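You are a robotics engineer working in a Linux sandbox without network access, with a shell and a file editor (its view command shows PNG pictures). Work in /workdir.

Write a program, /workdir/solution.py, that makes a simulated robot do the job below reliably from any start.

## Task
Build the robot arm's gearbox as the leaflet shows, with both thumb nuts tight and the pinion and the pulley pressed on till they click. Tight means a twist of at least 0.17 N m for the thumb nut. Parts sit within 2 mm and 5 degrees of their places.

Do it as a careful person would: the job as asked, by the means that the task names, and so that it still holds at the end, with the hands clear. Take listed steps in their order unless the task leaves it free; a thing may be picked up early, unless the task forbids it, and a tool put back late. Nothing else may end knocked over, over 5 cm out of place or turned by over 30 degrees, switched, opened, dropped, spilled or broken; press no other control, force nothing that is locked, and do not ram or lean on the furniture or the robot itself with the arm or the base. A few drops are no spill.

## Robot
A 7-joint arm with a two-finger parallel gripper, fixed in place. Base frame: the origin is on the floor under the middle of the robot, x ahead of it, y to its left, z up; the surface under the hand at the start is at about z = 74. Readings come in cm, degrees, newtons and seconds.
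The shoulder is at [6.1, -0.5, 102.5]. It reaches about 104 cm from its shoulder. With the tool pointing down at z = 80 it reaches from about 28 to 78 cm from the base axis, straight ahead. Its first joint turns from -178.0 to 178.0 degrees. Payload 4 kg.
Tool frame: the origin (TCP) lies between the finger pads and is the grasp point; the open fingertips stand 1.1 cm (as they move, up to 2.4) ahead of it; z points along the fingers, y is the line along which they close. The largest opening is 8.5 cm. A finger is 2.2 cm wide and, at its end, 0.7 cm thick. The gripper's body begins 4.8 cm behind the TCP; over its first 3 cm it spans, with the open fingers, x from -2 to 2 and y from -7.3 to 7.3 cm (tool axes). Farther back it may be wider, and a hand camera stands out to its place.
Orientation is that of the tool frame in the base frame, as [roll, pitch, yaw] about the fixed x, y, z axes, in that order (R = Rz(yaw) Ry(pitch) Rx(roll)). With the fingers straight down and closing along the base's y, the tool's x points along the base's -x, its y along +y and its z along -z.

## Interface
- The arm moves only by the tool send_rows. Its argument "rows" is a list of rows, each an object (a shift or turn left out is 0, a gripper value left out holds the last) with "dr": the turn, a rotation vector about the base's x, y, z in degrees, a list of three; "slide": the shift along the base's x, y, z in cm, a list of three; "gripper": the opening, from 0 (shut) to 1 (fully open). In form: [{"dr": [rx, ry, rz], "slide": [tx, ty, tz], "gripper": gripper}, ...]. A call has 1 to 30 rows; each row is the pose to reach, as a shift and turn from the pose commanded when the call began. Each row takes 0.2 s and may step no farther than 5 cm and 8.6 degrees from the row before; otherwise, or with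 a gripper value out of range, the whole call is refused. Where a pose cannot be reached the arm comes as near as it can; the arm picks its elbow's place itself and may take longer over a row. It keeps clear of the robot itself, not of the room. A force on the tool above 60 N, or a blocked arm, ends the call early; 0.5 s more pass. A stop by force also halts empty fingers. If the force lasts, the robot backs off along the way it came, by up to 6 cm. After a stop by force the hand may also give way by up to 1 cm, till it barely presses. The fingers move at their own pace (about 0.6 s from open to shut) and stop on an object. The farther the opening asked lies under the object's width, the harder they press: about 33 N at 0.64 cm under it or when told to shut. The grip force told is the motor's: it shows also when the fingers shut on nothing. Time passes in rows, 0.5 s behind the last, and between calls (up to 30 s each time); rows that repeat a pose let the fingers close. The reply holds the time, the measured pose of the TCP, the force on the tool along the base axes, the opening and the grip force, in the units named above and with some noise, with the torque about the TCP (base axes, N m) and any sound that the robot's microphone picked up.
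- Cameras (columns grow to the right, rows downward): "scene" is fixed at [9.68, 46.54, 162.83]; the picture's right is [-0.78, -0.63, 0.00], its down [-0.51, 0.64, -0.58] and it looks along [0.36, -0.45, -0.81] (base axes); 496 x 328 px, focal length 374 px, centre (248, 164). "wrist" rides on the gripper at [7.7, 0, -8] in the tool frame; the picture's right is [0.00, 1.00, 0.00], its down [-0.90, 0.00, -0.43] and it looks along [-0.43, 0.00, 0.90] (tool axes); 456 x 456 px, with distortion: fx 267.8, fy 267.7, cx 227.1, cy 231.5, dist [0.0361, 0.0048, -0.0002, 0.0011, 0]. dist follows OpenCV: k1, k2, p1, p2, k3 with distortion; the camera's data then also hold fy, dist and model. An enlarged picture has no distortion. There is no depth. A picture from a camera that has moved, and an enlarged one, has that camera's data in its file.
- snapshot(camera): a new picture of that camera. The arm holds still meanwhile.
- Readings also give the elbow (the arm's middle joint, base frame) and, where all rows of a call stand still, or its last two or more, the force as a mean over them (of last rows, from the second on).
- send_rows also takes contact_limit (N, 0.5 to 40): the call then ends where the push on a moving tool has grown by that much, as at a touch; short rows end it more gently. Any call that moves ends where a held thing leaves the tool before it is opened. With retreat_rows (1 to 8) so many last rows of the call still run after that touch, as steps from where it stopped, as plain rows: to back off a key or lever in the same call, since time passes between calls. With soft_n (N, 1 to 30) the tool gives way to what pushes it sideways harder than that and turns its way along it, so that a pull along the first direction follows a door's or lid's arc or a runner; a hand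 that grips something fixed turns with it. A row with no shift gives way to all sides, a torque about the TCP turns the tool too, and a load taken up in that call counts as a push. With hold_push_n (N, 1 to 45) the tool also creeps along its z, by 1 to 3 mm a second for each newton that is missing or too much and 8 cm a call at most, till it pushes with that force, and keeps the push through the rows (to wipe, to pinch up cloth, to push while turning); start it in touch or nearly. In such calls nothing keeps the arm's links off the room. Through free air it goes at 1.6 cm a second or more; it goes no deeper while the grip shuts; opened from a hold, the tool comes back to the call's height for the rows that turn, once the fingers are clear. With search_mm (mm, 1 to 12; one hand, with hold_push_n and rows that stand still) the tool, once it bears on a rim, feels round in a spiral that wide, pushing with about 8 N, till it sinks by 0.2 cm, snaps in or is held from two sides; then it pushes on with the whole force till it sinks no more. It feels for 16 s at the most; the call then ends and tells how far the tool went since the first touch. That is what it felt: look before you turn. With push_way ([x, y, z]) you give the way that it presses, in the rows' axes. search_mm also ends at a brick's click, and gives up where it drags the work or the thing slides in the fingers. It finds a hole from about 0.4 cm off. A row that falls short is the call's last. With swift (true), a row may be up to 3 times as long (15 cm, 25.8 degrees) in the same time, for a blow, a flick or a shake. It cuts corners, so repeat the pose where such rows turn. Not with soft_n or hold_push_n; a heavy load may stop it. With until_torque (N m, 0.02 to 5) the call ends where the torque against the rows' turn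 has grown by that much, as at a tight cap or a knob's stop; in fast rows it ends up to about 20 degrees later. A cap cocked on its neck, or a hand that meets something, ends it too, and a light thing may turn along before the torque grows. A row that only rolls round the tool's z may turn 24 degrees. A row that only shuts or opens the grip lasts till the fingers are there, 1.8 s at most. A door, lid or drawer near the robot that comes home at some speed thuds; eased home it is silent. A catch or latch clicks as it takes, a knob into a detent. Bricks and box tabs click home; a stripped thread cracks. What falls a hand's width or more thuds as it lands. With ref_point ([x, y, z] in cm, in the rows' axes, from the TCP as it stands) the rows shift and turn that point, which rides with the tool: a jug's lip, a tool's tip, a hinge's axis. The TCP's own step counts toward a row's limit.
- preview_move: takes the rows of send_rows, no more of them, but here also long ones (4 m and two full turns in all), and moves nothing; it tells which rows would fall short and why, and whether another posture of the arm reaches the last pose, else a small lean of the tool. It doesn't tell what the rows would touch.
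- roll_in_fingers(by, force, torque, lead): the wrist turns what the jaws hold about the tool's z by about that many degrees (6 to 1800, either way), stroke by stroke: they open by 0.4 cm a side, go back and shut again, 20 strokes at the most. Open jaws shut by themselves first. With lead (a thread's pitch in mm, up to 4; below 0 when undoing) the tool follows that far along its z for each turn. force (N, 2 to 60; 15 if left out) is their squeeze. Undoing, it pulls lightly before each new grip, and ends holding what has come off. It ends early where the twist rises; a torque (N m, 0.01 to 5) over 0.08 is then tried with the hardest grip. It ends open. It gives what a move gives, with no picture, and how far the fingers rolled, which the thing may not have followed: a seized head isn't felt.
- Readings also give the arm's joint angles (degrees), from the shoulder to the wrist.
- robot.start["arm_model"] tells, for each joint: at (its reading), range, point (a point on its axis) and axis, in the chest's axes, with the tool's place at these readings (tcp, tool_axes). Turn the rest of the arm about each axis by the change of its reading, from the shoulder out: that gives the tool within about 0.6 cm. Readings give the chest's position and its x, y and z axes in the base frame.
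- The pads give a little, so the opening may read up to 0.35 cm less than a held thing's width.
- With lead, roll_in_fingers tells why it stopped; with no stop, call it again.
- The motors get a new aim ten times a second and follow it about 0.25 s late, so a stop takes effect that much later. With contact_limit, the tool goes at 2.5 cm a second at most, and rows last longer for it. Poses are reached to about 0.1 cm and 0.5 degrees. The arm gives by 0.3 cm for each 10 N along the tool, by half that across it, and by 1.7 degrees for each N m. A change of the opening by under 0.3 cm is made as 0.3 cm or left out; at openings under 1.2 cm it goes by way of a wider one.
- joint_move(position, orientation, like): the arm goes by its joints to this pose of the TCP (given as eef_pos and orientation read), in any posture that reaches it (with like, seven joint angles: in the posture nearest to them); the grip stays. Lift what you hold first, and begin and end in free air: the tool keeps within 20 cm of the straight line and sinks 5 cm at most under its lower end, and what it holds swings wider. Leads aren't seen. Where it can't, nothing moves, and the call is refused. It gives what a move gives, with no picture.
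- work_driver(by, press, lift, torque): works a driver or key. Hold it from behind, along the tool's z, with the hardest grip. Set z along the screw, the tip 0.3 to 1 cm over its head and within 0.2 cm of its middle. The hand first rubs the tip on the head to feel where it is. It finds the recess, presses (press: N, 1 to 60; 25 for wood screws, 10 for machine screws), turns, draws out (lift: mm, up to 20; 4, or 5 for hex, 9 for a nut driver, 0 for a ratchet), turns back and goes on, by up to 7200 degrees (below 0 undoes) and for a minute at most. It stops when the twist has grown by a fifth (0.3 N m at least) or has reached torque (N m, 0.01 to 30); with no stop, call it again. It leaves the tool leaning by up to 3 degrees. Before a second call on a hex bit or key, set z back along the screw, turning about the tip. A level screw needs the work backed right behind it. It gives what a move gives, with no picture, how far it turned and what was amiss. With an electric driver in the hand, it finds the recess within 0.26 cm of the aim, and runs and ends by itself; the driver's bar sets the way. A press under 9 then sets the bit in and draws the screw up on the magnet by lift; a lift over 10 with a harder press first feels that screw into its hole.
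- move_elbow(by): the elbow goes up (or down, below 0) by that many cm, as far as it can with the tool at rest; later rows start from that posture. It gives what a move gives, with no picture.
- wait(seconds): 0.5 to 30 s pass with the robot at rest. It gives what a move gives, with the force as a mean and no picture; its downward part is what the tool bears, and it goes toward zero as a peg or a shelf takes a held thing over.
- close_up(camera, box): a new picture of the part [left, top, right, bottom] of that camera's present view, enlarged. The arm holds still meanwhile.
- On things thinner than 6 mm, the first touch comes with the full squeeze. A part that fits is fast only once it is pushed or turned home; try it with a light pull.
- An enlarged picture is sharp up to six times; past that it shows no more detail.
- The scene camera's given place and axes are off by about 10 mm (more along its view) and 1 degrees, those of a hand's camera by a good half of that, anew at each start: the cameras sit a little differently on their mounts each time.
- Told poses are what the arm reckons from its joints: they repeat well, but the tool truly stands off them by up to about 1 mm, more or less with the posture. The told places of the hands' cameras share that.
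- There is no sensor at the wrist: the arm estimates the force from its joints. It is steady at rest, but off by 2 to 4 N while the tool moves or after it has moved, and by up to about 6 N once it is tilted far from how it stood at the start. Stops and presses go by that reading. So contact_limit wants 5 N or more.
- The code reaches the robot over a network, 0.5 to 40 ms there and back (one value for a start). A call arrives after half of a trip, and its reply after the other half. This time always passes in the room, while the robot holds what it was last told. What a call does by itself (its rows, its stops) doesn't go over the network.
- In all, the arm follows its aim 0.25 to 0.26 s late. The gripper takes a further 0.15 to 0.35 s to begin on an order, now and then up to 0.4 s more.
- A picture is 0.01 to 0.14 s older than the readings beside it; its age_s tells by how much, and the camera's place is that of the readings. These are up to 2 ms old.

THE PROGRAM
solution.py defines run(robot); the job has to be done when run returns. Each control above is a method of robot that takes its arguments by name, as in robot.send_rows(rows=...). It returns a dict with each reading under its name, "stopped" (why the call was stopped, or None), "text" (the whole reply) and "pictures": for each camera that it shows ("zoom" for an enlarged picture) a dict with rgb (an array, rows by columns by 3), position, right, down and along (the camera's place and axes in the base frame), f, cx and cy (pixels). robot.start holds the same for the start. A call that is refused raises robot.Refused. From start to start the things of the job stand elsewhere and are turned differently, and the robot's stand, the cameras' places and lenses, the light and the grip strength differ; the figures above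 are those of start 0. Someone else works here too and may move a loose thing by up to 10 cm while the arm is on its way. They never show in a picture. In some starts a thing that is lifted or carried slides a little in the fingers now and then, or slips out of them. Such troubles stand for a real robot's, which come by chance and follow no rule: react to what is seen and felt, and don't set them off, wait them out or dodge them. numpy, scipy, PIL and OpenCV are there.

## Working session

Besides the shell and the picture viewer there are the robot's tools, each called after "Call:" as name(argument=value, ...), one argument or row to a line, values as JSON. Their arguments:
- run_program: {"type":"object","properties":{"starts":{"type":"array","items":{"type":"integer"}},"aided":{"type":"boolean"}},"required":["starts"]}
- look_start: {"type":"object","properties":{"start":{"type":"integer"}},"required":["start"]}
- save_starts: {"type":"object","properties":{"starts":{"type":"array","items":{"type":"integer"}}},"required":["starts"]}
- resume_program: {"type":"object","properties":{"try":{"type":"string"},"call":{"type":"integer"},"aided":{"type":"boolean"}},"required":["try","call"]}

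Start 0 reads:
clock: 0.0
eef_pos: [45.56, -6.75, 111.63]
orientation: [-180.0, 0.1, -179.8]
force: [0.0, -0.1, 0.0]
moment: [0.0, 0.0, 0.0]
width: 8.51
finger_force: 0.0
joint angles: [6.1, 11.9, 20.7, 80.7, -4.2, 88.1, -165.6]
elbow: [14.92, 0.39, 143.59]
chest position: [0.0, 0.01, 102.47]
chest axes: [[1.0, 0.0004, 0.0], [-0.0004, 1.0, 0.0], [0.0, 0.0, 1.0]]
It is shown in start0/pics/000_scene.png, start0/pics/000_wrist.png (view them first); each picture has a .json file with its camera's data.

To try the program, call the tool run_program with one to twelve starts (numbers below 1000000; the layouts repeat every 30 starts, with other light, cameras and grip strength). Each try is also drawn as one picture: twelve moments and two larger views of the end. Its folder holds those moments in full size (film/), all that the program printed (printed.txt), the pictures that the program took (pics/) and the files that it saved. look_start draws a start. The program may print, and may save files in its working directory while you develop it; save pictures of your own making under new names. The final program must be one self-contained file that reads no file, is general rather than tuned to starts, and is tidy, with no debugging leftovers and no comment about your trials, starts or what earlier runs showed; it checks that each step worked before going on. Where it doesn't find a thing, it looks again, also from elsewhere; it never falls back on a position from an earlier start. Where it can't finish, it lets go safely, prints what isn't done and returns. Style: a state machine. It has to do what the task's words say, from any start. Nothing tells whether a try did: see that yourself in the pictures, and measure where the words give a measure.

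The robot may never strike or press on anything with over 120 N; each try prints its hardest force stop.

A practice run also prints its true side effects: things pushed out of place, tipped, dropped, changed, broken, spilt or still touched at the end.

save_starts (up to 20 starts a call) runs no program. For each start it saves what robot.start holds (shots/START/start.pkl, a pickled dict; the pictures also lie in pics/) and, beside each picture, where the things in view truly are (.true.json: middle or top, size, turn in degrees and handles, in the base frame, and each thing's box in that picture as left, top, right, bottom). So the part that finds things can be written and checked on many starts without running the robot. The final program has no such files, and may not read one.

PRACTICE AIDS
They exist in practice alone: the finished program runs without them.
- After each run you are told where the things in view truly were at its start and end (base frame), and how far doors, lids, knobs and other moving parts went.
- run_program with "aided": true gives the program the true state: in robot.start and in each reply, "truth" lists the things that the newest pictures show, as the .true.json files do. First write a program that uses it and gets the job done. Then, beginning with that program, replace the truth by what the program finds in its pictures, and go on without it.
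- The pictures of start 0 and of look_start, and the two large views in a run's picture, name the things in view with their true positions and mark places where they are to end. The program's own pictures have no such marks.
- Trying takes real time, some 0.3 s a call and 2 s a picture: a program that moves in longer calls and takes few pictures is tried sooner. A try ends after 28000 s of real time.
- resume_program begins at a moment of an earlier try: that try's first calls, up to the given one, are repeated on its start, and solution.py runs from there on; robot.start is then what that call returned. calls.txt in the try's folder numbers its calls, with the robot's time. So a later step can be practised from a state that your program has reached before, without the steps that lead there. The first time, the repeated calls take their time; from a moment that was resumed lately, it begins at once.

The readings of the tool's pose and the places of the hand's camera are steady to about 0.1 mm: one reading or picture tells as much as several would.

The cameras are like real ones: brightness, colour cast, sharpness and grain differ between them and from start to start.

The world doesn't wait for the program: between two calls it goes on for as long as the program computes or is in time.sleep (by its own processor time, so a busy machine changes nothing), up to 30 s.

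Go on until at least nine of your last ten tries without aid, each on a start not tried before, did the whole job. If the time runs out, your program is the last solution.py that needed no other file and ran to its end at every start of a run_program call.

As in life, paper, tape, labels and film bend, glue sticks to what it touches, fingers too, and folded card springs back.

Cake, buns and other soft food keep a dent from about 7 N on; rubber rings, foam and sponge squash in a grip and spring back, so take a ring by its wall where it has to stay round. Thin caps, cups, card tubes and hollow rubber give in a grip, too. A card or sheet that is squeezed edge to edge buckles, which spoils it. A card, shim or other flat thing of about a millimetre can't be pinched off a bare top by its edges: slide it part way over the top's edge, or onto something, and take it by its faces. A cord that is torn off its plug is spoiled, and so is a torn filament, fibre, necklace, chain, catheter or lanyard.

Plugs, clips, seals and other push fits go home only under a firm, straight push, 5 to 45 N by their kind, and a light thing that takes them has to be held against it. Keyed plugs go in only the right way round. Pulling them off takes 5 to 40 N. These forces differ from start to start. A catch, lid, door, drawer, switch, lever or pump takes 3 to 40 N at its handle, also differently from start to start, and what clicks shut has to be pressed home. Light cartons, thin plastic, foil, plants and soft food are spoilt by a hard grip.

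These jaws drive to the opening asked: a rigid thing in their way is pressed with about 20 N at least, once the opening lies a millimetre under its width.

```bash
cd /workdir; ls -laR . | head -50; cat start0/pics/*.json; nproc; free -g; python3 -c "import cv2, scipy, numpy; print(cv2.__version__, scipy.__version__, numpy.__version__)"; pip list 2>/dev/null
```

```text
.:
total 16
drwxr-xr-x  4 agent agent 4096 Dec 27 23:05 .
drwxr-xr-x 22 root  root  4096 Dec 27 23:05 ..
drwxr-xr-x  2 agent agent 4096 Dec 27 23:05 pics
drwxr-xr-x  3 agent agent 4096 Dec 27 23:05 start0

./pics:
total 8
drwxr-xr-x 2 agent agent 4096 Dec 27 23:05 .
drwxr-xr-x 4 agent agent 4096 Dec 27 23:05 ..

./start0:
total 12
drwxr-xr-x 3 agent agent 4096 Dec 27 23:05 .
drwxr-xr-x 4 agent agent 4096 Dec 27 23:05 ..
drwxr-xr-x 2 agent agent 4096 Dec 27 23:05 pics

./start0/pics:
total 520
drwxr-xr-x 2 agent agent   4096 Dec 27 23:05 .
drwxr-xr-x 3 agent agent   4096 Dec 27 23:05 ..
-rw-r--r-- 1 agent agent    196 Jan  1  1970 000_scene.json
-rw-r--r-- 1 agent agent 251708 Jan  1  1970 000_scene.png
-rw-r--r-- 1 agent agent    271 Jan  1  1970 000_wrist.json
-rw-r--r-- 1 agent agent 259530 Jan  1  1970 000_wrist.png
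{"position": [9.68, 46.54, 162.83], "right": [-0.7805, -0.6251, 0.0], "down": [-0.5087, 0.6352, -0.5811], "along": [0.3633, -0.4536, -0.8138], "f": 374.1, "cx": 248.0, "cy": 164.0, "age_s": 0.041}{"position": [37.9, -6.76, 119.65], "right": [-0.0017, 1.0, -0.0009], "down": [0.9016, 0.0019, 0.4327], "along": [0.4327, -0.0001, -0.9016], "f": 267.8, "cx": 227.1, "cy": 231.5, "fy": 267.7, "dist": [0.0361, 0.0048, -0.0002, 0.0011, 0], "model": "radial", "age_s": 0.03}2
               total        used        free      shared  buff/cache   available
Mem:               3           0           3           0           0           3
Swap:              0           0           0
4.12.0 1.16.1 2.3.5
```

View /workdir/start0/pics/000_scene.png

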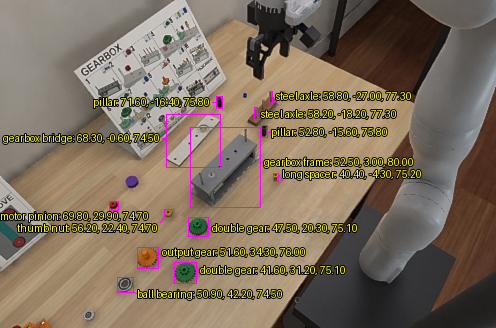

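View /workdir/start0/pics/000_wrist.png

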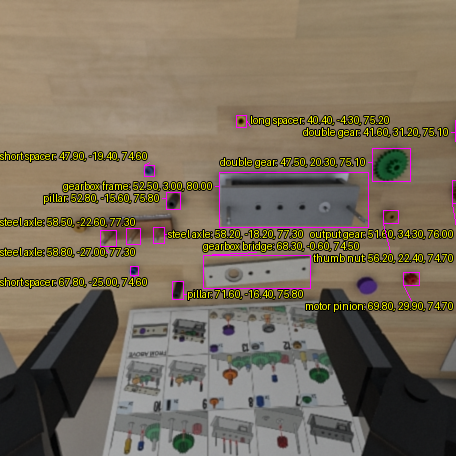

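Call:
save_starts(
  starts=[0,1,2,3,4,5,6,7,8,9,10,11,12,13,14,15,16,17,18,19],
)

```text
shots/0: start.pkl, pics/000_scene.true.json, pics/000_wrist.true.json
shots/1: start.pkl, pics/000_scene.true.json, pics/000_wrist.true.json
shots/2: start.pkl, pics/000_scene.true.json, pics/000_wrist.true.json
shots/3: start.pkl, pics/000_scene.true.json, pics/000_wrist.true.json
shots/4: start.pkl, pics/000_scene.true.json, pics/000_wrist.true.json
shots/5: start.pkl, pics/000_scene.true.json, pics/000_wrist.true.json
shots/6: start.pkl, pics/000_scene.true.json, pics/000_wrist.true.json
shots/7: start.pkl, pics/000_scene.true.json, pics/000_wrist.true.json
shots/8: start.pkl, pics/000_scene.true.json, pics/000_wrist.true.json
shots/9: start.pkl, pics/000_scene.true.json, pics/000_wrist.true.json
shots/10: start.pkl, pics/000_scene.true.json, pics/000_wrist.true.json
shots/11: start.pkl, pics/000_scene.true.json, pics/000_wrist.true.json
shots/12: start.pkl, pics/000_scene.true.json, pics/000_wrist.true.json
shots/13: start.pkl, pics/000_scene.true.json, pics/000_wrist.true.json
shots/14: start.pkl, pics/000_scene.true.json, pics/000_wrist.true.json
shots/15: start.pkl, pics/000_scene.true.json, pics/000_wrist.true.json
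shots/16: start.pkl, pics/000_scene.true.json, pics/000_wrist.true.json
shots/17: start.pkl, pics/000_scene.true.json, pics/000_wrist.true.json
shots/18: start.pkl, pics/000_scene.true.json, pics/000_wrist.true.json
shots/19: start.pkl, pics/000_scene.true.json, pics/000_wrist.true.json
```

Call:
look_start(
  start=1,
)

```text
clock: 0.0
eef_pos: [47.95, -25.57, 102.19]
orientation: [180.0, 0.0, -180.0]
force: [0.0, -0.1, 0.0]
moment: [0.01, 0.0, 0.01]
width: 8.51
finger_force: 0.1
joint angles: [-10.8, 28.0, 33.9, 78.0, -15.4, 78.7, -135.4]
elbow: [25.58, -4.41, 139.51]
chest position: [0.01, -0.0, 102.48]
chest axes: [[1.0, 0.0, 0.0], [0.0, 1.0, 0.0], [0.0, 0.0, 1.0]]
pictures: runs/002_start1/pics/000_scene.png, runs/002_start1/pics/000_wrist.png
```

```bash
cd /workdir; ls shots/0 shots/0/pics; cat shots/0/pics/000_scene.true.json; echo; cat shots/0/pics/000_wrist.true.json; python3 -c "
import pickle
d=pickle.load(open('shots/0/start.pkl','rb'))
for k,v in d.items():
    if k!='pictures': print(k,':',v)
for k,v in d['pictures'].items(): print(k,{a:(b if a!='rgb' else b.shape) for a,b in v.items()})
"
```

```text
shots/0:
pics
start.pkl

shots/0/pics:
000_scene.json
000_scene.png
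000_scene.true.json
000_wrist.json
000_wrist.png
000_wrist.true.json
{"time_s": 0.0, "things": [{"name": "gearbox frame", "centre": [52.5, 3.0, 80.0], "size": [21.6, 8.0, 12.1], "yaw": -90.0, "tilt": 0, "foot_top_z": [74.0, 86.1], "box": [190, 127, 260, 207]}, {"name": "steel axle", "centre": [58.2, -18.2, 77.3], "size": [0.8, 0.8, 5.8], "yaw": -86.0, "tilt": 0, "foot_top_z": [74.4, 80.2], "box": [254, 107, 257, 119]}, {"name": "steel axle", "centre": [58.5, -22.6, 77.3], "size": [0.8, 0.8, 5.8], "yaw": -86.0, "tilt": 0, "foot_top_z": [74.4, 80.2]}, {"name": "steel axle", "centre": [58.8, -27.0, 77.3], "size": [0.8, 0.8, 5.8], "yaw": -86.0, "tilt": 0, "foot_top_z": [74.4, 80.2], "box": [269, 91, 272, 102]}, {"name": "double gear", "centre": [41.6, 31.2, 75.1], "size": [5.1, 5.1, 2.3], "yaw": -6.0, "tilt": 0, "foot_top_z": [74.0, 76.3], "box": [174, 262, 196, 283]}, {"name": "double gear", "centre": [47.5, 20.3, 75.1], "size": [5.1, 5.1, 2.3], "yaw": -110.0, "tilt": 0, "foot_top_z": [74.0, 76.3], "box": [188, 217, 208, 236]}, {"name": "output gear", "centre": [51.6, 34.3, 76.0], "size": [5.1, 5.1, 4.0], "yaw": 19.0, "tilt": 0, "foot_top_z": [74.0, 78.0], "box": [137, 247, 158, 268]}, {"name": "short spacer", "centre": [67.8, -25.0, 74.6], "size": [1.4, 1.3, 1.2], "yaw": -79.0, "tilt": 0, "foot_top_z": [74.0, 75.2]}, {"name": "short spacer", "centre": [47.9, -19.4, 74.6], "size": [1.4, 1.3, 1.2], "yaw": 36.0, "tilt": 0, "foot_top_z": [74.0, 75.2]}, {"name": "long spacer", "centre": [40.4, -4.3, 75.2], "size": [1.4, 1.3, 2.4], "yaw": 29.0, "tilt": 0, "foot_top_z": [74.0, 76.4], "box": [273, 173, 278, 181]}, {"name": "pillar", "centre": [71.6, -16.4, 75.8], "size": [1.7, 1.6, 3.7], "yaw": 15.0, "tilt": 0, "foot_top_z": [74.0, 77.7], "box": [216, 96, 222, 108]}, {"name": "pillar",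 "centre": [52.8, -15.6, 75.8], "size": [1.7, 1.6, 3.7], "yaw": 137.0, "tilt": 0, "foot_top_z": [74.0, 77.7], "box": [261, 125, 267, 137]}, {"name": "gearbox bridge", "centre": [68.3, -0.6, 74.5], "size": [20.8, 4.8, 1.0], "yaw": -84.0, "tilt": 0, "foot_top_z": [74.0, 75.0], "box": [166, 114, 220, 167]}, {"name": "ball bearing", "centre": [50.9, 42.2, 74.5], "size": [3.5, 3.5, 1.0], "yaw": 138.0, "tilt": 0, "foot_top_z": [74.0, 75.0], "box": [117, 277, 133, 292]}, {"name": "motor pinion", "centre": [69.8, 29.9, 74.7], "size": [2.4, 2.3, 1.4], "yaw": 38.0, "tilt": 0, "foot_top_z": [74.0, 75.4], "box": [109, 201, 118, 210]}, {"name": "thumb nut", "centre": [56.2, 22.4, 74.7], "size": [2.2, 2.2, 1.4], "yaw": -113.0, "tilt": 0, "foot_top_z": [74.0, 75.4], "box": [164, 209, 173, 217]}]}
{"time_s": 0.0, "things": [{"name": "gearbox frame", "centre": [52.5, 3.0, 80.0], "size": [21.6, 8.0, 12.1], "yaw": -90.0, "tilt": 0, "foot_top_z": [74.0, 86.1], "box": [219, 172, 368, 227]}, {"name": "steel axle", "centre": [58.2, -18.2, 77.3], "size": [0.8, 0.8, 5.8], "yaw": -86.0, "tilt": 0, "foot_top_z": [74.4, 80.2], "box": [153, 227, 164, 243]}, {"name": "steel axle", "centre": [58.5, -22.6, 77.3], "size": [0.8, 0.8, 5.8], "yaw": -86.0, "tilt": 0, "foot_top_z": [74.4, 80.2], "box": [126, 228, 140, 244]}, {"name": "steel axle", "centre": [58.8, -27.0, 77.3], "size": [0.8, 0.8, 5.8], "yaw": -86.0, "tilt": 0, "foot_top_z": [74.4, 80.2], "box": [100, 230, 116, 246]}, {"name": "double gear", "centre": [41.6, 31.2, 75.1], "size": [5.1, 5.1, 2.3], "yaw": -6.0, "tilt": 0, "foot_top_z": [74.0, 76.3], "box": [455, 120, 462, 141]}, {"name": "double gear", "centre": [47.5, 20.3, 75.1], "size": [5.1, 5.1, 2.3], "yaw": -110.0, "tilt": 0, "foot_top_z": [74.0, 76.3], "box": [372, 148, 410, 181]}, {"name":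 "output gear", "centre": [51.6, 34.3, 76.0], "size": [5.1, 5.1, 4.0], "yaw": 19.0, "tilt": 0, "foot_top_z": [74.0, 78.0], "box": [452, 180, 461, 203]}, {"name": "short spacer", "centre": [67.8, -25.0, 74.6], "size": [1.4, 1.3, 1.2], "yaw": -79.0, "tilt": 0, "foot_top_z": [74.0, 75.2], "box": [130, 266, 138, 275]}, {"name": "short spacer", "centre": [47.9, -19.4, 74.6], "size": [1.4, 1.3, 1.2], "yaw": 36.0, "tilt": 0, "foot_top_z": [74.0, 75.2], "box": [144, 165, 154, 176]}, {"name": "long spacer", "centre": [40.4, -4.3, 75.2], "size": [1.4, 1.3, 2.4], "yaw": 29.0, "tilt": 0, "foot_top_z": [74.0, 76.4], "box": [236, 115, 246, 127]}, {"name": "pillar", "centre": [71.6, -16.4, 75.8], "size": [1.7, 1.6, 3.7], "yaw": 15.0, "tilt": 0, "foot_top_z": [74.0, 77.7], "box": [172, 281, 183, 299]}, {"name": "pillar", "centre": [52.8, -15.6, 75.8], "size": [1.7, 1.6, 3.7], "yaw": 137.0, "tilt": 0, "foot_top_z": [74.0, 77.7], "box": [166, 192, 180, 209]}, {"name": "gearbox bridge", "centre": [68.3, -0.6, 74.5], "size": [20.8, 4.8, 1.0], "yaw": -84.0, "tilt": 0, "foot_top_z": [74.0, 75.0], "box": [203, 255, 310, 288]}, {"name": "ball bearing", "centre": [50.9, 42.2, 74.5], "size": [3.5, 3.5, 1.0], "yaw": 138.0, "tilt": 0, "foot_top_z": [74.0, 75.0]}, {"name": "motor pinion", "centre": [69.8, 29.9, 74.7], "size": [2.4, 2.3, 1.4], "yaw": 38.0, "tilt": 0, "foot_top_z": [74.0, 75.4], "box": [403, 272, 419, 285]}, {"name": "thumb nut", "centre": [56.2, 22.4, 74.7], "size": [2.2, 2.2, 1.4], "yaw": -113.0, "tilt": 0, "foot_top_z": [74.0, 75.4], "box": [383, 210, 398, 223]}]}stopped : None
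text : clock: 0.0
eef_pos: [45.56, -6.75, 111.63]
orientation: [-180.0, 0.1, -179.8]
force: [0.0, -0.1, 0.0]
moment: [0.0, 0.0, 0.0]
width: 8.51
finger_force: 0.0
joint angles: [6.1, 11.9, 20.7, 80.7, -4.2, 88.1, -165.6]
elbow: [14.92, 0.39, 143.59]
chest position: [0.0, 0.01, 102.47]
chest axes: [[1.0, 0.0004, 0.0], [-0.0004, 1.0, 0.0], [0.0, 0.0, 1.0]]
clock : 0.0
eef_pos : [45.56, -6.75, 111.63]
orientation : [-180.0, 0.1, -179.8]
force : [0.0, -0.1, 0.0]
moment : [0.0, 0.0, 0.0]
width : 8.51
finger_force : 0.0
joint angles : [6.1, 11.9, 20.7, 80.7, -4.2, 88.1, -165.6]
elbow : [14.92, 0.39, 143.59]
chest position : [0.0, 0.01, 102.47]
chest axes : [[1.0, 0.0004, 0.0], [-0.0004, 1.0, 0.0], [0.0, 0.0, 1.0]]
arm_model : {'at': [6.1, 11.88, 20.68, 80.66, -4.17, 88.11, -165.56], 'range': [[-175.0, 175.0], [-126.0, 126.0], [-175.0, 175.0], [2.0, 145.0], [-175.0, 175.0], [-117.0, 117.0], [-175.0, 175.0]], 'point': [[6.0, 0.0, -12.84], [6.06, -0.53, 0.0], [10.43, -0.71, 20.59], [14.89, 0.37, 41.13], [35.23, -4.16, 40.43], [45.5, -6.76, 40.1], [45.53, -6.75, 23.36]], 'axis': [[0.0, 0.0, 1.0], [-0.1062, 0.9943, 0.0], [-0.2046, -0.0219, -0.9786], [0.2443, 0.967, -0.0727], [-0.9685, 0.247, 0.0312], [0.2471, 0.969, -0.0001], [-0.0017, 0.0005, 1.0]], 'slides': [False, False, False, False, False, False, False], 'tcp': [45.55, -6.76, 9.15], 'tool_axes': [[-1.0, -0.0023, -0.0017], [-0.0023, 1.0, -0.0005], [0.0017, -0.0005, -1.0]]}
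scene {'position': array([  9.68,  46.54, 162.83]), 'right': array([-0.7805, -0.6251,  0.    ]), 'down': array([-0.5087,  0.6352, -0.5811]), 'along': array([ 0.3633, -0.4536, -0.8138]), 'f': 374.1, 'cx': 248.0, 'cy': 164.0, 'age_s': 0.041, 'rgb': (328, 496, 3)}
wrist {'position': array([ 37.9 ,  -6.76, 119.65]), 'right': array([-1.7e-03,  1.0e+00, -9.0e-04]), 'down': array([0.9016, 0.0019, 0.4327]), 'along': array([ 4.327e-01, -1.000e-04, -9.016e-01]), 'f': 267.8, 'cx': 227.1, 'cy': 231.5, 'fy': 267.7, 'dist': array([ 0.0361,  0.0048, -0.0002,  0.0011,  0.    ]), 'model': 'radial', 'age_s': 0.03, 'rgb': (456, 456, 3)}
```

View /workdir/runs/002_start1/pics/000_scene.png

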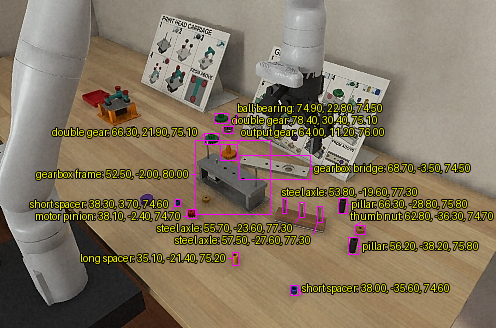

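```bash
cd /workdir; cat > solution.py <<'EOF'
import numpy as np, pickle
def run(robot):
    print(robot.start.get('truth'))
    r=robot.close_up(camera='scene', box=[70,0,240,165]); print(r['text']); print({k:(v if k!='rgb' else v.shape) for k,v in r['pictures']['zoom'].items()})
    r=robot.close_up(camera='scene', box=[150,80,300,220])
    r=robot.close_up(camera='wrist', box=[100,296,260,456]); print({k:(v if k!='rgb' else v.shape) for k,v in r['pictures']['zoom'].items()})
    r=robot.close_up(camera='wrist', box=[220,296,380,456])
    r=robot.close_up(camera='wrist', box=[200,140,380,320])
    r=robot.send_rows(rows=[{'dr':[0,-5*i,0],'slide':[1.0*i,0.8*i,0]} for i in range(1,7)]); print(r['text']); print(r.keys(), r['pictures'].keys())
    r=robot.snapshot(camera='wrist')
    print(r['text'])
EOF
```

```text
(no output)
```

Call:
run_program(
  starts=[0],
  aided=true,
)

```text
start 0: the program ran to its end; ended at 2 s after 7 calls; force stops 0; side effects: none; picture: runs/003_start0/film.png
truly, at the start (base frame, cm): gearbox frame middle [52.5, 3.0, 80.0], turned -90.0 degrees; steel axle middle [58.2, -18.2, 77.3], turned -86.0 degrees; steel axle middle [58.5, -22.6, 77.3], turned -86.0 degrees; steel axle middle [58.8, -27.0, 77.3], turned -86.0 degrees; double gear middle [41.6, 31.2, 75.1], turned -6.0 degrees; double gear middle [47.5, 20.3, 75.1], turned -110.0 degrees; output gear middle [51.6, 34.3, 76.0], turned 19.0 degrees; short spacer middle [67.8, -25.0, 74.6], turned -79.0 degrees; short spacer middle [47.9, -19.4, 74.6], turned 36.0 degrees; long spacer middle [40.4, -4.3, 75.2], turned 29.0 degrees; pillar middle [71.6, -16.4, 75.8], turned 15.0 degrees; pillar middle [52.8, -15.6, 75.8], turned 137.0 degrees; gearbox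 bridge middle [68.3, -0.6, 74.5], turned -84.0 degrees; ball bearing middle [50.9, 42.2, 74.5], turned 138.0 degrees; motor pinion middle [69.8, 29.9, 74.7], turned 38.0 degrees; thumb nut middle [56.2, 22.4, 74.7], turned -113.0 degrees
truly, at the end (base frame, cm): gearbox frame middle [52.5, 3.0, 80.0], turned -90.0 degrees; steel axle middle [58.2, -18.2, 77.3], turned -86.0 degrees; steel axle middle [58.5, -22.6, 77.3], turned -86.0 degrees; steel axle middle [58.8, -27.0, 77.3], turned -86.0 degrees; double gear middle [41.6, 31.2, 75.1], turned -6.0 degrees; double gear middle [47.5, 20.3, 75.1], turned -110.0 degrees; output gear middle [51.6, 34.3, 76.0], turned 19.0 degrees; short spacer middle [67.8, -25.0, 74.6], turned -79.0 degrees; long spacer middle [40.4, -4.3, 75.2], turned 29.0 degrees; pillar middle [71.6, -16.4, 75.8], turned 15.0 degrees; pillar middle [52.8, -15.6, 75.8], turned 137.0 degrees; gearbox bridge middle [68.3, -0.6, 74.5], turned -84.0 degrees; ball bearing middle [50.9, 42.2, 74.5], turned 138.0 degrees; motor pinion middle [69.8, 29.9, 74.7], turned 38.0 degrees; thumb nut middle [56.2, 22.4, 74.7], turned -113.0 degrees; thumb nut middle [58.0, -33.1, 74.7], turned -45.0 degrees
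0], 'size': [5.1, 5.1, 4.0], 'yaw': 19.0, 'tilt': 0, 'foot_top_z': [74.0, 78.0]}, {'name': 'short spacer', 'centre': [67.8, -25.0, 74.6], 'size': [1.4, 1.3, 1.2], 'yaw': -79.0, 'tilt': 0, 'foot_top_z': [74.0, 75.2]}, {'name': 'short spacer', 'centre': [47.9, -19.4, 74.6], 'size': [1.4, 1.3, 1.2], 'yaw': 36.0, 'tilt': 0, 'foot_top_z': [74.0, 75.2]}, {'name': 'long spacer', 'centre': [40.4, -4.3, 75.2], 'size': [1.4, 1.3, 2.4], 'yaw': 29.0, 'tilt': 0, 'foot_top_z': [74.0, 76.4]}, {'name': 'pillar', 'centre': [71.6, -16.4, 75.8], 'size': [1.7, 1.6, 3.7], 'yaw': 15.0, 'tilt': 0, 'foot_top_z': [74.0, 77.7]}, {'name': 'pillar', 'centre': [52.8, -15.6, 75.8], 'size': [1.7, 1.6, 3.7], 'yaw': 137.0, 'tilt': 0, 'foot_top_z': [74.0, 77.7]}, {'name': 'gearbox bridge', 'centre': [68.3, -0.6, 74.5], 'size': [20.8, 4.8, 1.0], 'yaw': -84.0, 'tilt': 0, 'foot_top_z': [74.0, 75.0]}, {'name': 'ball bearing', 'centre': [50.9, 42.2, 74.5], 'size': [3.5, 3.5, 1.0], 'yaw': 138.0, 'tilt': 0, 'foot_top_z': [74.0, 75.0]}, {'name': 'motor pinion', 'centre': [69.8, 29.9, 74.7], 'size': [2.4, 2.3, 1.4], 'yaw': 38.0, 'tilt': 0, 'foot_top_z': [74.0, 75.4]}, {'name': 'thumb nut', 'centre': [56.2, 22.4, 74.7], 'size': [2.2, 2.2, 1.4], 'yaw': -113.0, 'tilt': 0, 'foot_top_z': [74.0, 75.4]}]
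1.99 times; it has an f, cx and cy of its own
{'position': array([  9.68,  46.54, 162.83]), 'right': array([-0.7805, -0.6251,  0.    ]), 'down': array([-0.5087,  0.6352, -0.5811]), 'along': array([ 0.3633, -0.4536, -0.8138]), 'f': 743.7, 'cx': 432.9, 'cy': 326.0, 'age_s': 0.071, 'rgb': (328, 496, 3)}
{'position': array([ 37.9 ,  -6.78, 119.65]), 'right': array([-0.0015,  1.    , -0.001 ]), 'down': array([0.9015, 0.0017, 0.4328]), 'along': array([ 4.328e-01, -2.000e-04, -9.015e-01]), 'f': 768.9, 'cx': 361.7, 'cy': -177.9, 'age_s': 0.049, 'rgb': (456, 456, 3)}
clock: 2.0
eef_pos: [51.53, -1.96, 111.69]
orientation: [179.8, 30.1, 179.8]
force: [-1.5, 0.7, 0.0]
moment: [-0.07, -0.27, -0.27]
width: 8.51
finger_force: 0.0
joint angles: [12.2, -1.6, 15.9, 102.7, -2.1, 48.7, -175.4]
elbow: [5.21, -0.81, 144.5]
joints allow a turn about the tool's z of: [0.0, -350.0]
chest position: [0.0, 0.01, 102.47]
chest axes: [[1.0, 0.0, 0.0], [0.0, 1.0, 0.0], [0.0, 0.0, 1.0]]
dict_keys(['stopped', 'text', 'clock', 'eef_pos', 'orientation', 'force', 'moment', 'width', 'finger_force', 'joint angles', 'elbow', "joints allow a turn about the tool's z of", 'chest position', 'chest axes', 'truth', 'pictures']) dict_keys([])
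taken
```

```bash
cd /workdir; ls -R runs/003_start0; cat runs/003_start0/calls.txt
```

```text
runs/003_start0:
calls.txt
film
film.png
pics
printed.txt
solution.py

runs/003_start0/film:
00_0s.png
01_0s.png
02_0s.png
03_0s.png
04_0s.png
05_0s.png
06_2s.png
07_2s.png
08_2s.png
09_2s.png
10_2s.png
11_2s.png

runs/003_start0/pics:
000_scene.json
000_scene.png
000_wrist.json
000_wrist.png
001_zoom.json
001_zoom.png
002_zoom.json
002_zoom.png
003_zoom.json
003_zoom.png
004_zoom.json
004_zoom.png
005_zoom.json
005_zoom.png
007_wrist.json
007_wrist.png
1 0.0 s close_up
2 0.1 s close_up
3 0.1 s close_up
4 0.2 s close_up
5 0.2 s close_up
6 2.0 s send_rows
7 2.0 s snapshot
```

View /workdir/runs/003_start0/film.png

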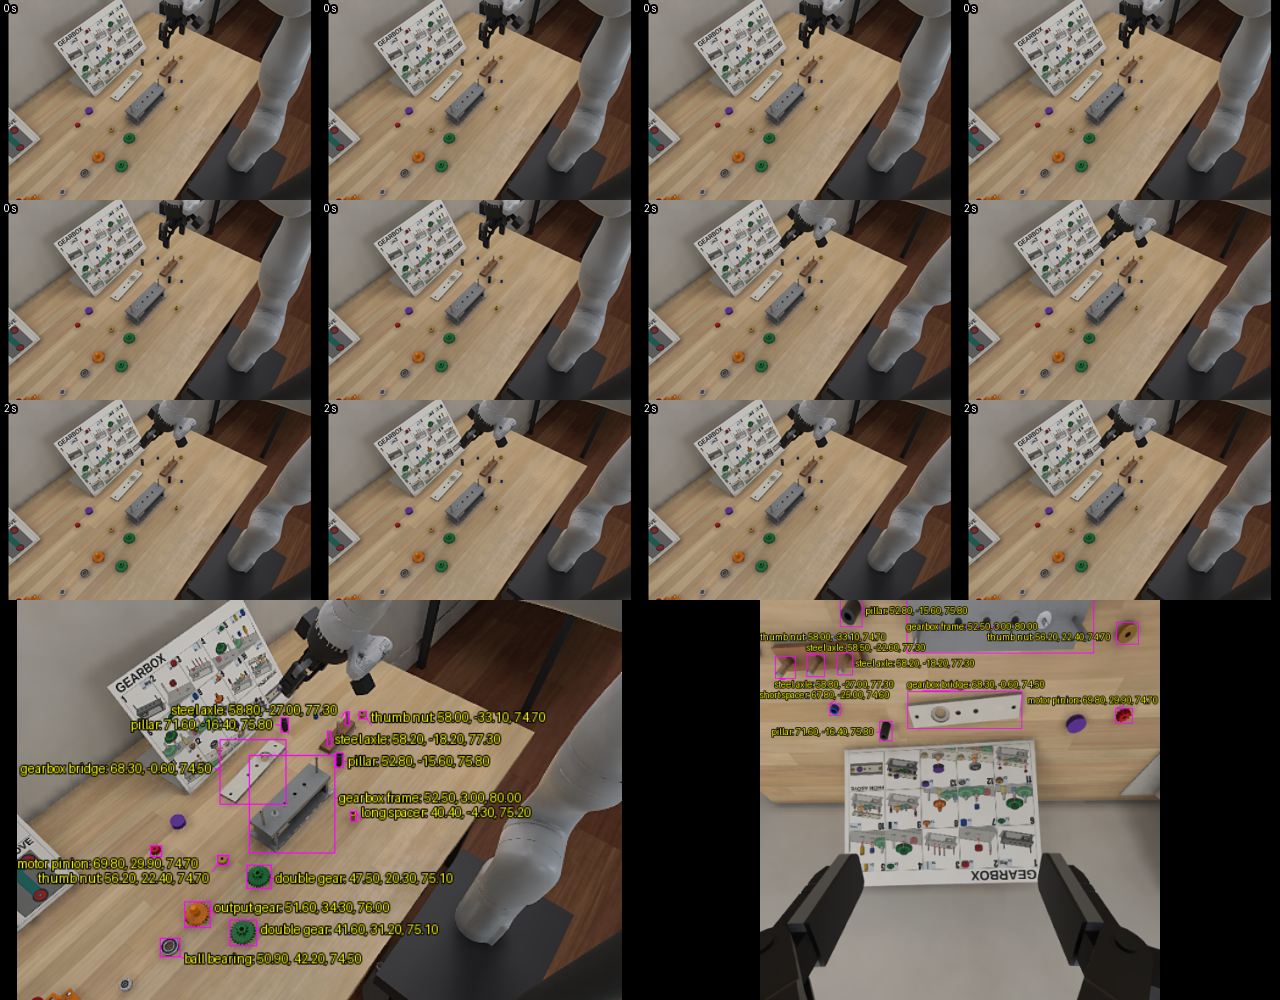

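```bash
cd /workdir; cat > solution.py <<'EOF'
import numpy as np, pickle
def run(robot):
    r=robot.send_rows(rows=[{'dr':[0,-5*i,0],'slide':[2.5*i,0.8*i,-0.5*i]} for i in range(1,7)]); print(r['text'])
    r=robot.snapshot(camera='wrist')
    for y in (90,170,250):
        for x in (60,140,220,300):
            robot.close_up(camera='wrist', box=[x,y,x+90,y+90])
EOF
```

```text
(no output)
```

Call:
run_program(
  starts=[0],
  aided=true,
)

```text
start 0: the program ran to its end; ended at 2 s after 14 calls; force stops 0; side effects: none; picture: runs/004_start0/film.png
truly, at the start (base frame, cm): gearbox frame middle [52.5, 3.0, 80.0], turned -90.0 degrees; steel axle middle [58.2, -18.2, 77.3], turned -86.0 degrees; steel axle middle [58.5, -22.6, 77.3], turned -86.0 degrees; steel axle middle [58.8, -27.0, 77.3], turned -86.0 degrees; double gear middle [41.6, 31.2, 75.1], turned -6.0 degrees; double gear middle [47.5, 20.3, 75.1], turned -110.0 degrees; output gear middle [51.6, 34.3, 76.0], turned 19.0 degrees; short spacer middle [67.8, -25.0, 74.6], turned -79.0 degrees; short spacer middle [47.9, -19.4, 74.6], turned 36.0 degrees; long spacer middle [40.4, -4.3, 75.2], turned 29.0 degrees; pillar middle [71.6, -16.4, 75.8], turned 15.0 degrees; pillar middle [52.8, -15.6, 75.8], turned 137.0 degrees; gearbox bridge middle [68.3, -0.6, 74.5], turned -84.0 degrees; ball bearing middle [50.9, 42.2, 74.5], turned 138.0 degrees; motor pinion middle [69.8, 29.9, 74.7], turned 38.0 degrees; thumb nut middle [56.2, 22.4, 74.7], turned -113.0 degrees
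truly, at the end (base frame, cm): gearbox frame middle [52.5, 3.0, 80.0], turned -90.0 degrees; steel axle middle [58.2, -18.2, 77.3], turned -86.0 degrees; steel axle middle [58.5, -22.6, 77.3], turned -86.0 degrees; steel axle middle [58.8, -27.0, 77.3], turned -86.0 degrees; double gear middle [41.6, 31.2, 75.1], turned -6.0 degrees; double gear middle [47.5, 20.3, 75.1], turned -110.0 degrees; output gear middle [51.6, 34.3, 76.0], turned 19.0 degrees; short spacer middle [67.8, -25.0, 74.6], turned -79.0 degrees; long spacer middle [40.4, -4.3, 75.2], turned 29.0 degrees; pillar middle [71.6, -16.4, 75.8], turned 15.0 degrees; pillar middle [52.8, -15.6, 75.8], turned 137.0 degrees; gearbox bridge middle [68.3, -0.6, 74.5], turned -84.0 degrees; ball bearing middle [50.9, 42.2, 74.5], turned 138.0 degrees; motor pinion middle [69.8, 29.9, 74.7], turned 38.0 degrees; thumb nut middle [56.2, 22.4, 74.7], turned -113.0 degrees; thumb nut middle [58.0, -33.1, 74.7], turned -45.0 degrees
clock: 1.7
eef_pos: [60.59, -1.93, 108.64]
orientation: [-180.0, 29.8, 179.9]
force: [-0.9, 0.9, 0.2]
moment: [-0.25, -0.18, -0.15]
width: 8.51
finger_force: 0.0
joint angles: [11.3, 12.2, 17.9, 93.3, -8.7, 45.6, -170.5]
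elbow: [15.01, 1.19, 143.6]
joints allow a turn about the tool's z of: [10.0, -360.0]
chest position: [0.0, 0.01, 102.47]
chest axes: [[1.0, 0.0, 0.0], [0.0, 1.0, 0.0], [0.0, 0.0, 1.0]]
```

```bash
cd /workdir; ls runs/004_start0/pics; python3 -c "
import cv2,glob,numpy as np
fs=sorted(glob.glob('runs/004_start0/pics/*zoom.png'))
im=[cv2.imread(f)[:405,:405] for f in fs]
M=np.vstack([np.hstack(im[i*4:i*4+4]) for i in range(3)])
cv2.imwrite('pics/leaf.png',M[::-1,::-1])
"
```

```text
000_scene.json
000_scene.png
000_wrist.json
000_wrist.png
002_wrist.json
002_wrist.png
003_zoom.json
003_zoom.png
004_zoom.json
004_zoom.png
005_zoom.json
005_zoom.png
006_zoom.json
006_zoom.png
007_zoom.json
007_zoom.png
008_zoom.json
008_zoom.png
009_zoom.json
009_zoom.png
010_zoom.json
010_zoom.png
011_zoom.json
011_zoom.png
012_zoom.json
012_zoom.png
013_zoom.json
013_zoom.png
014_zoom.json
014_zoom.png
```

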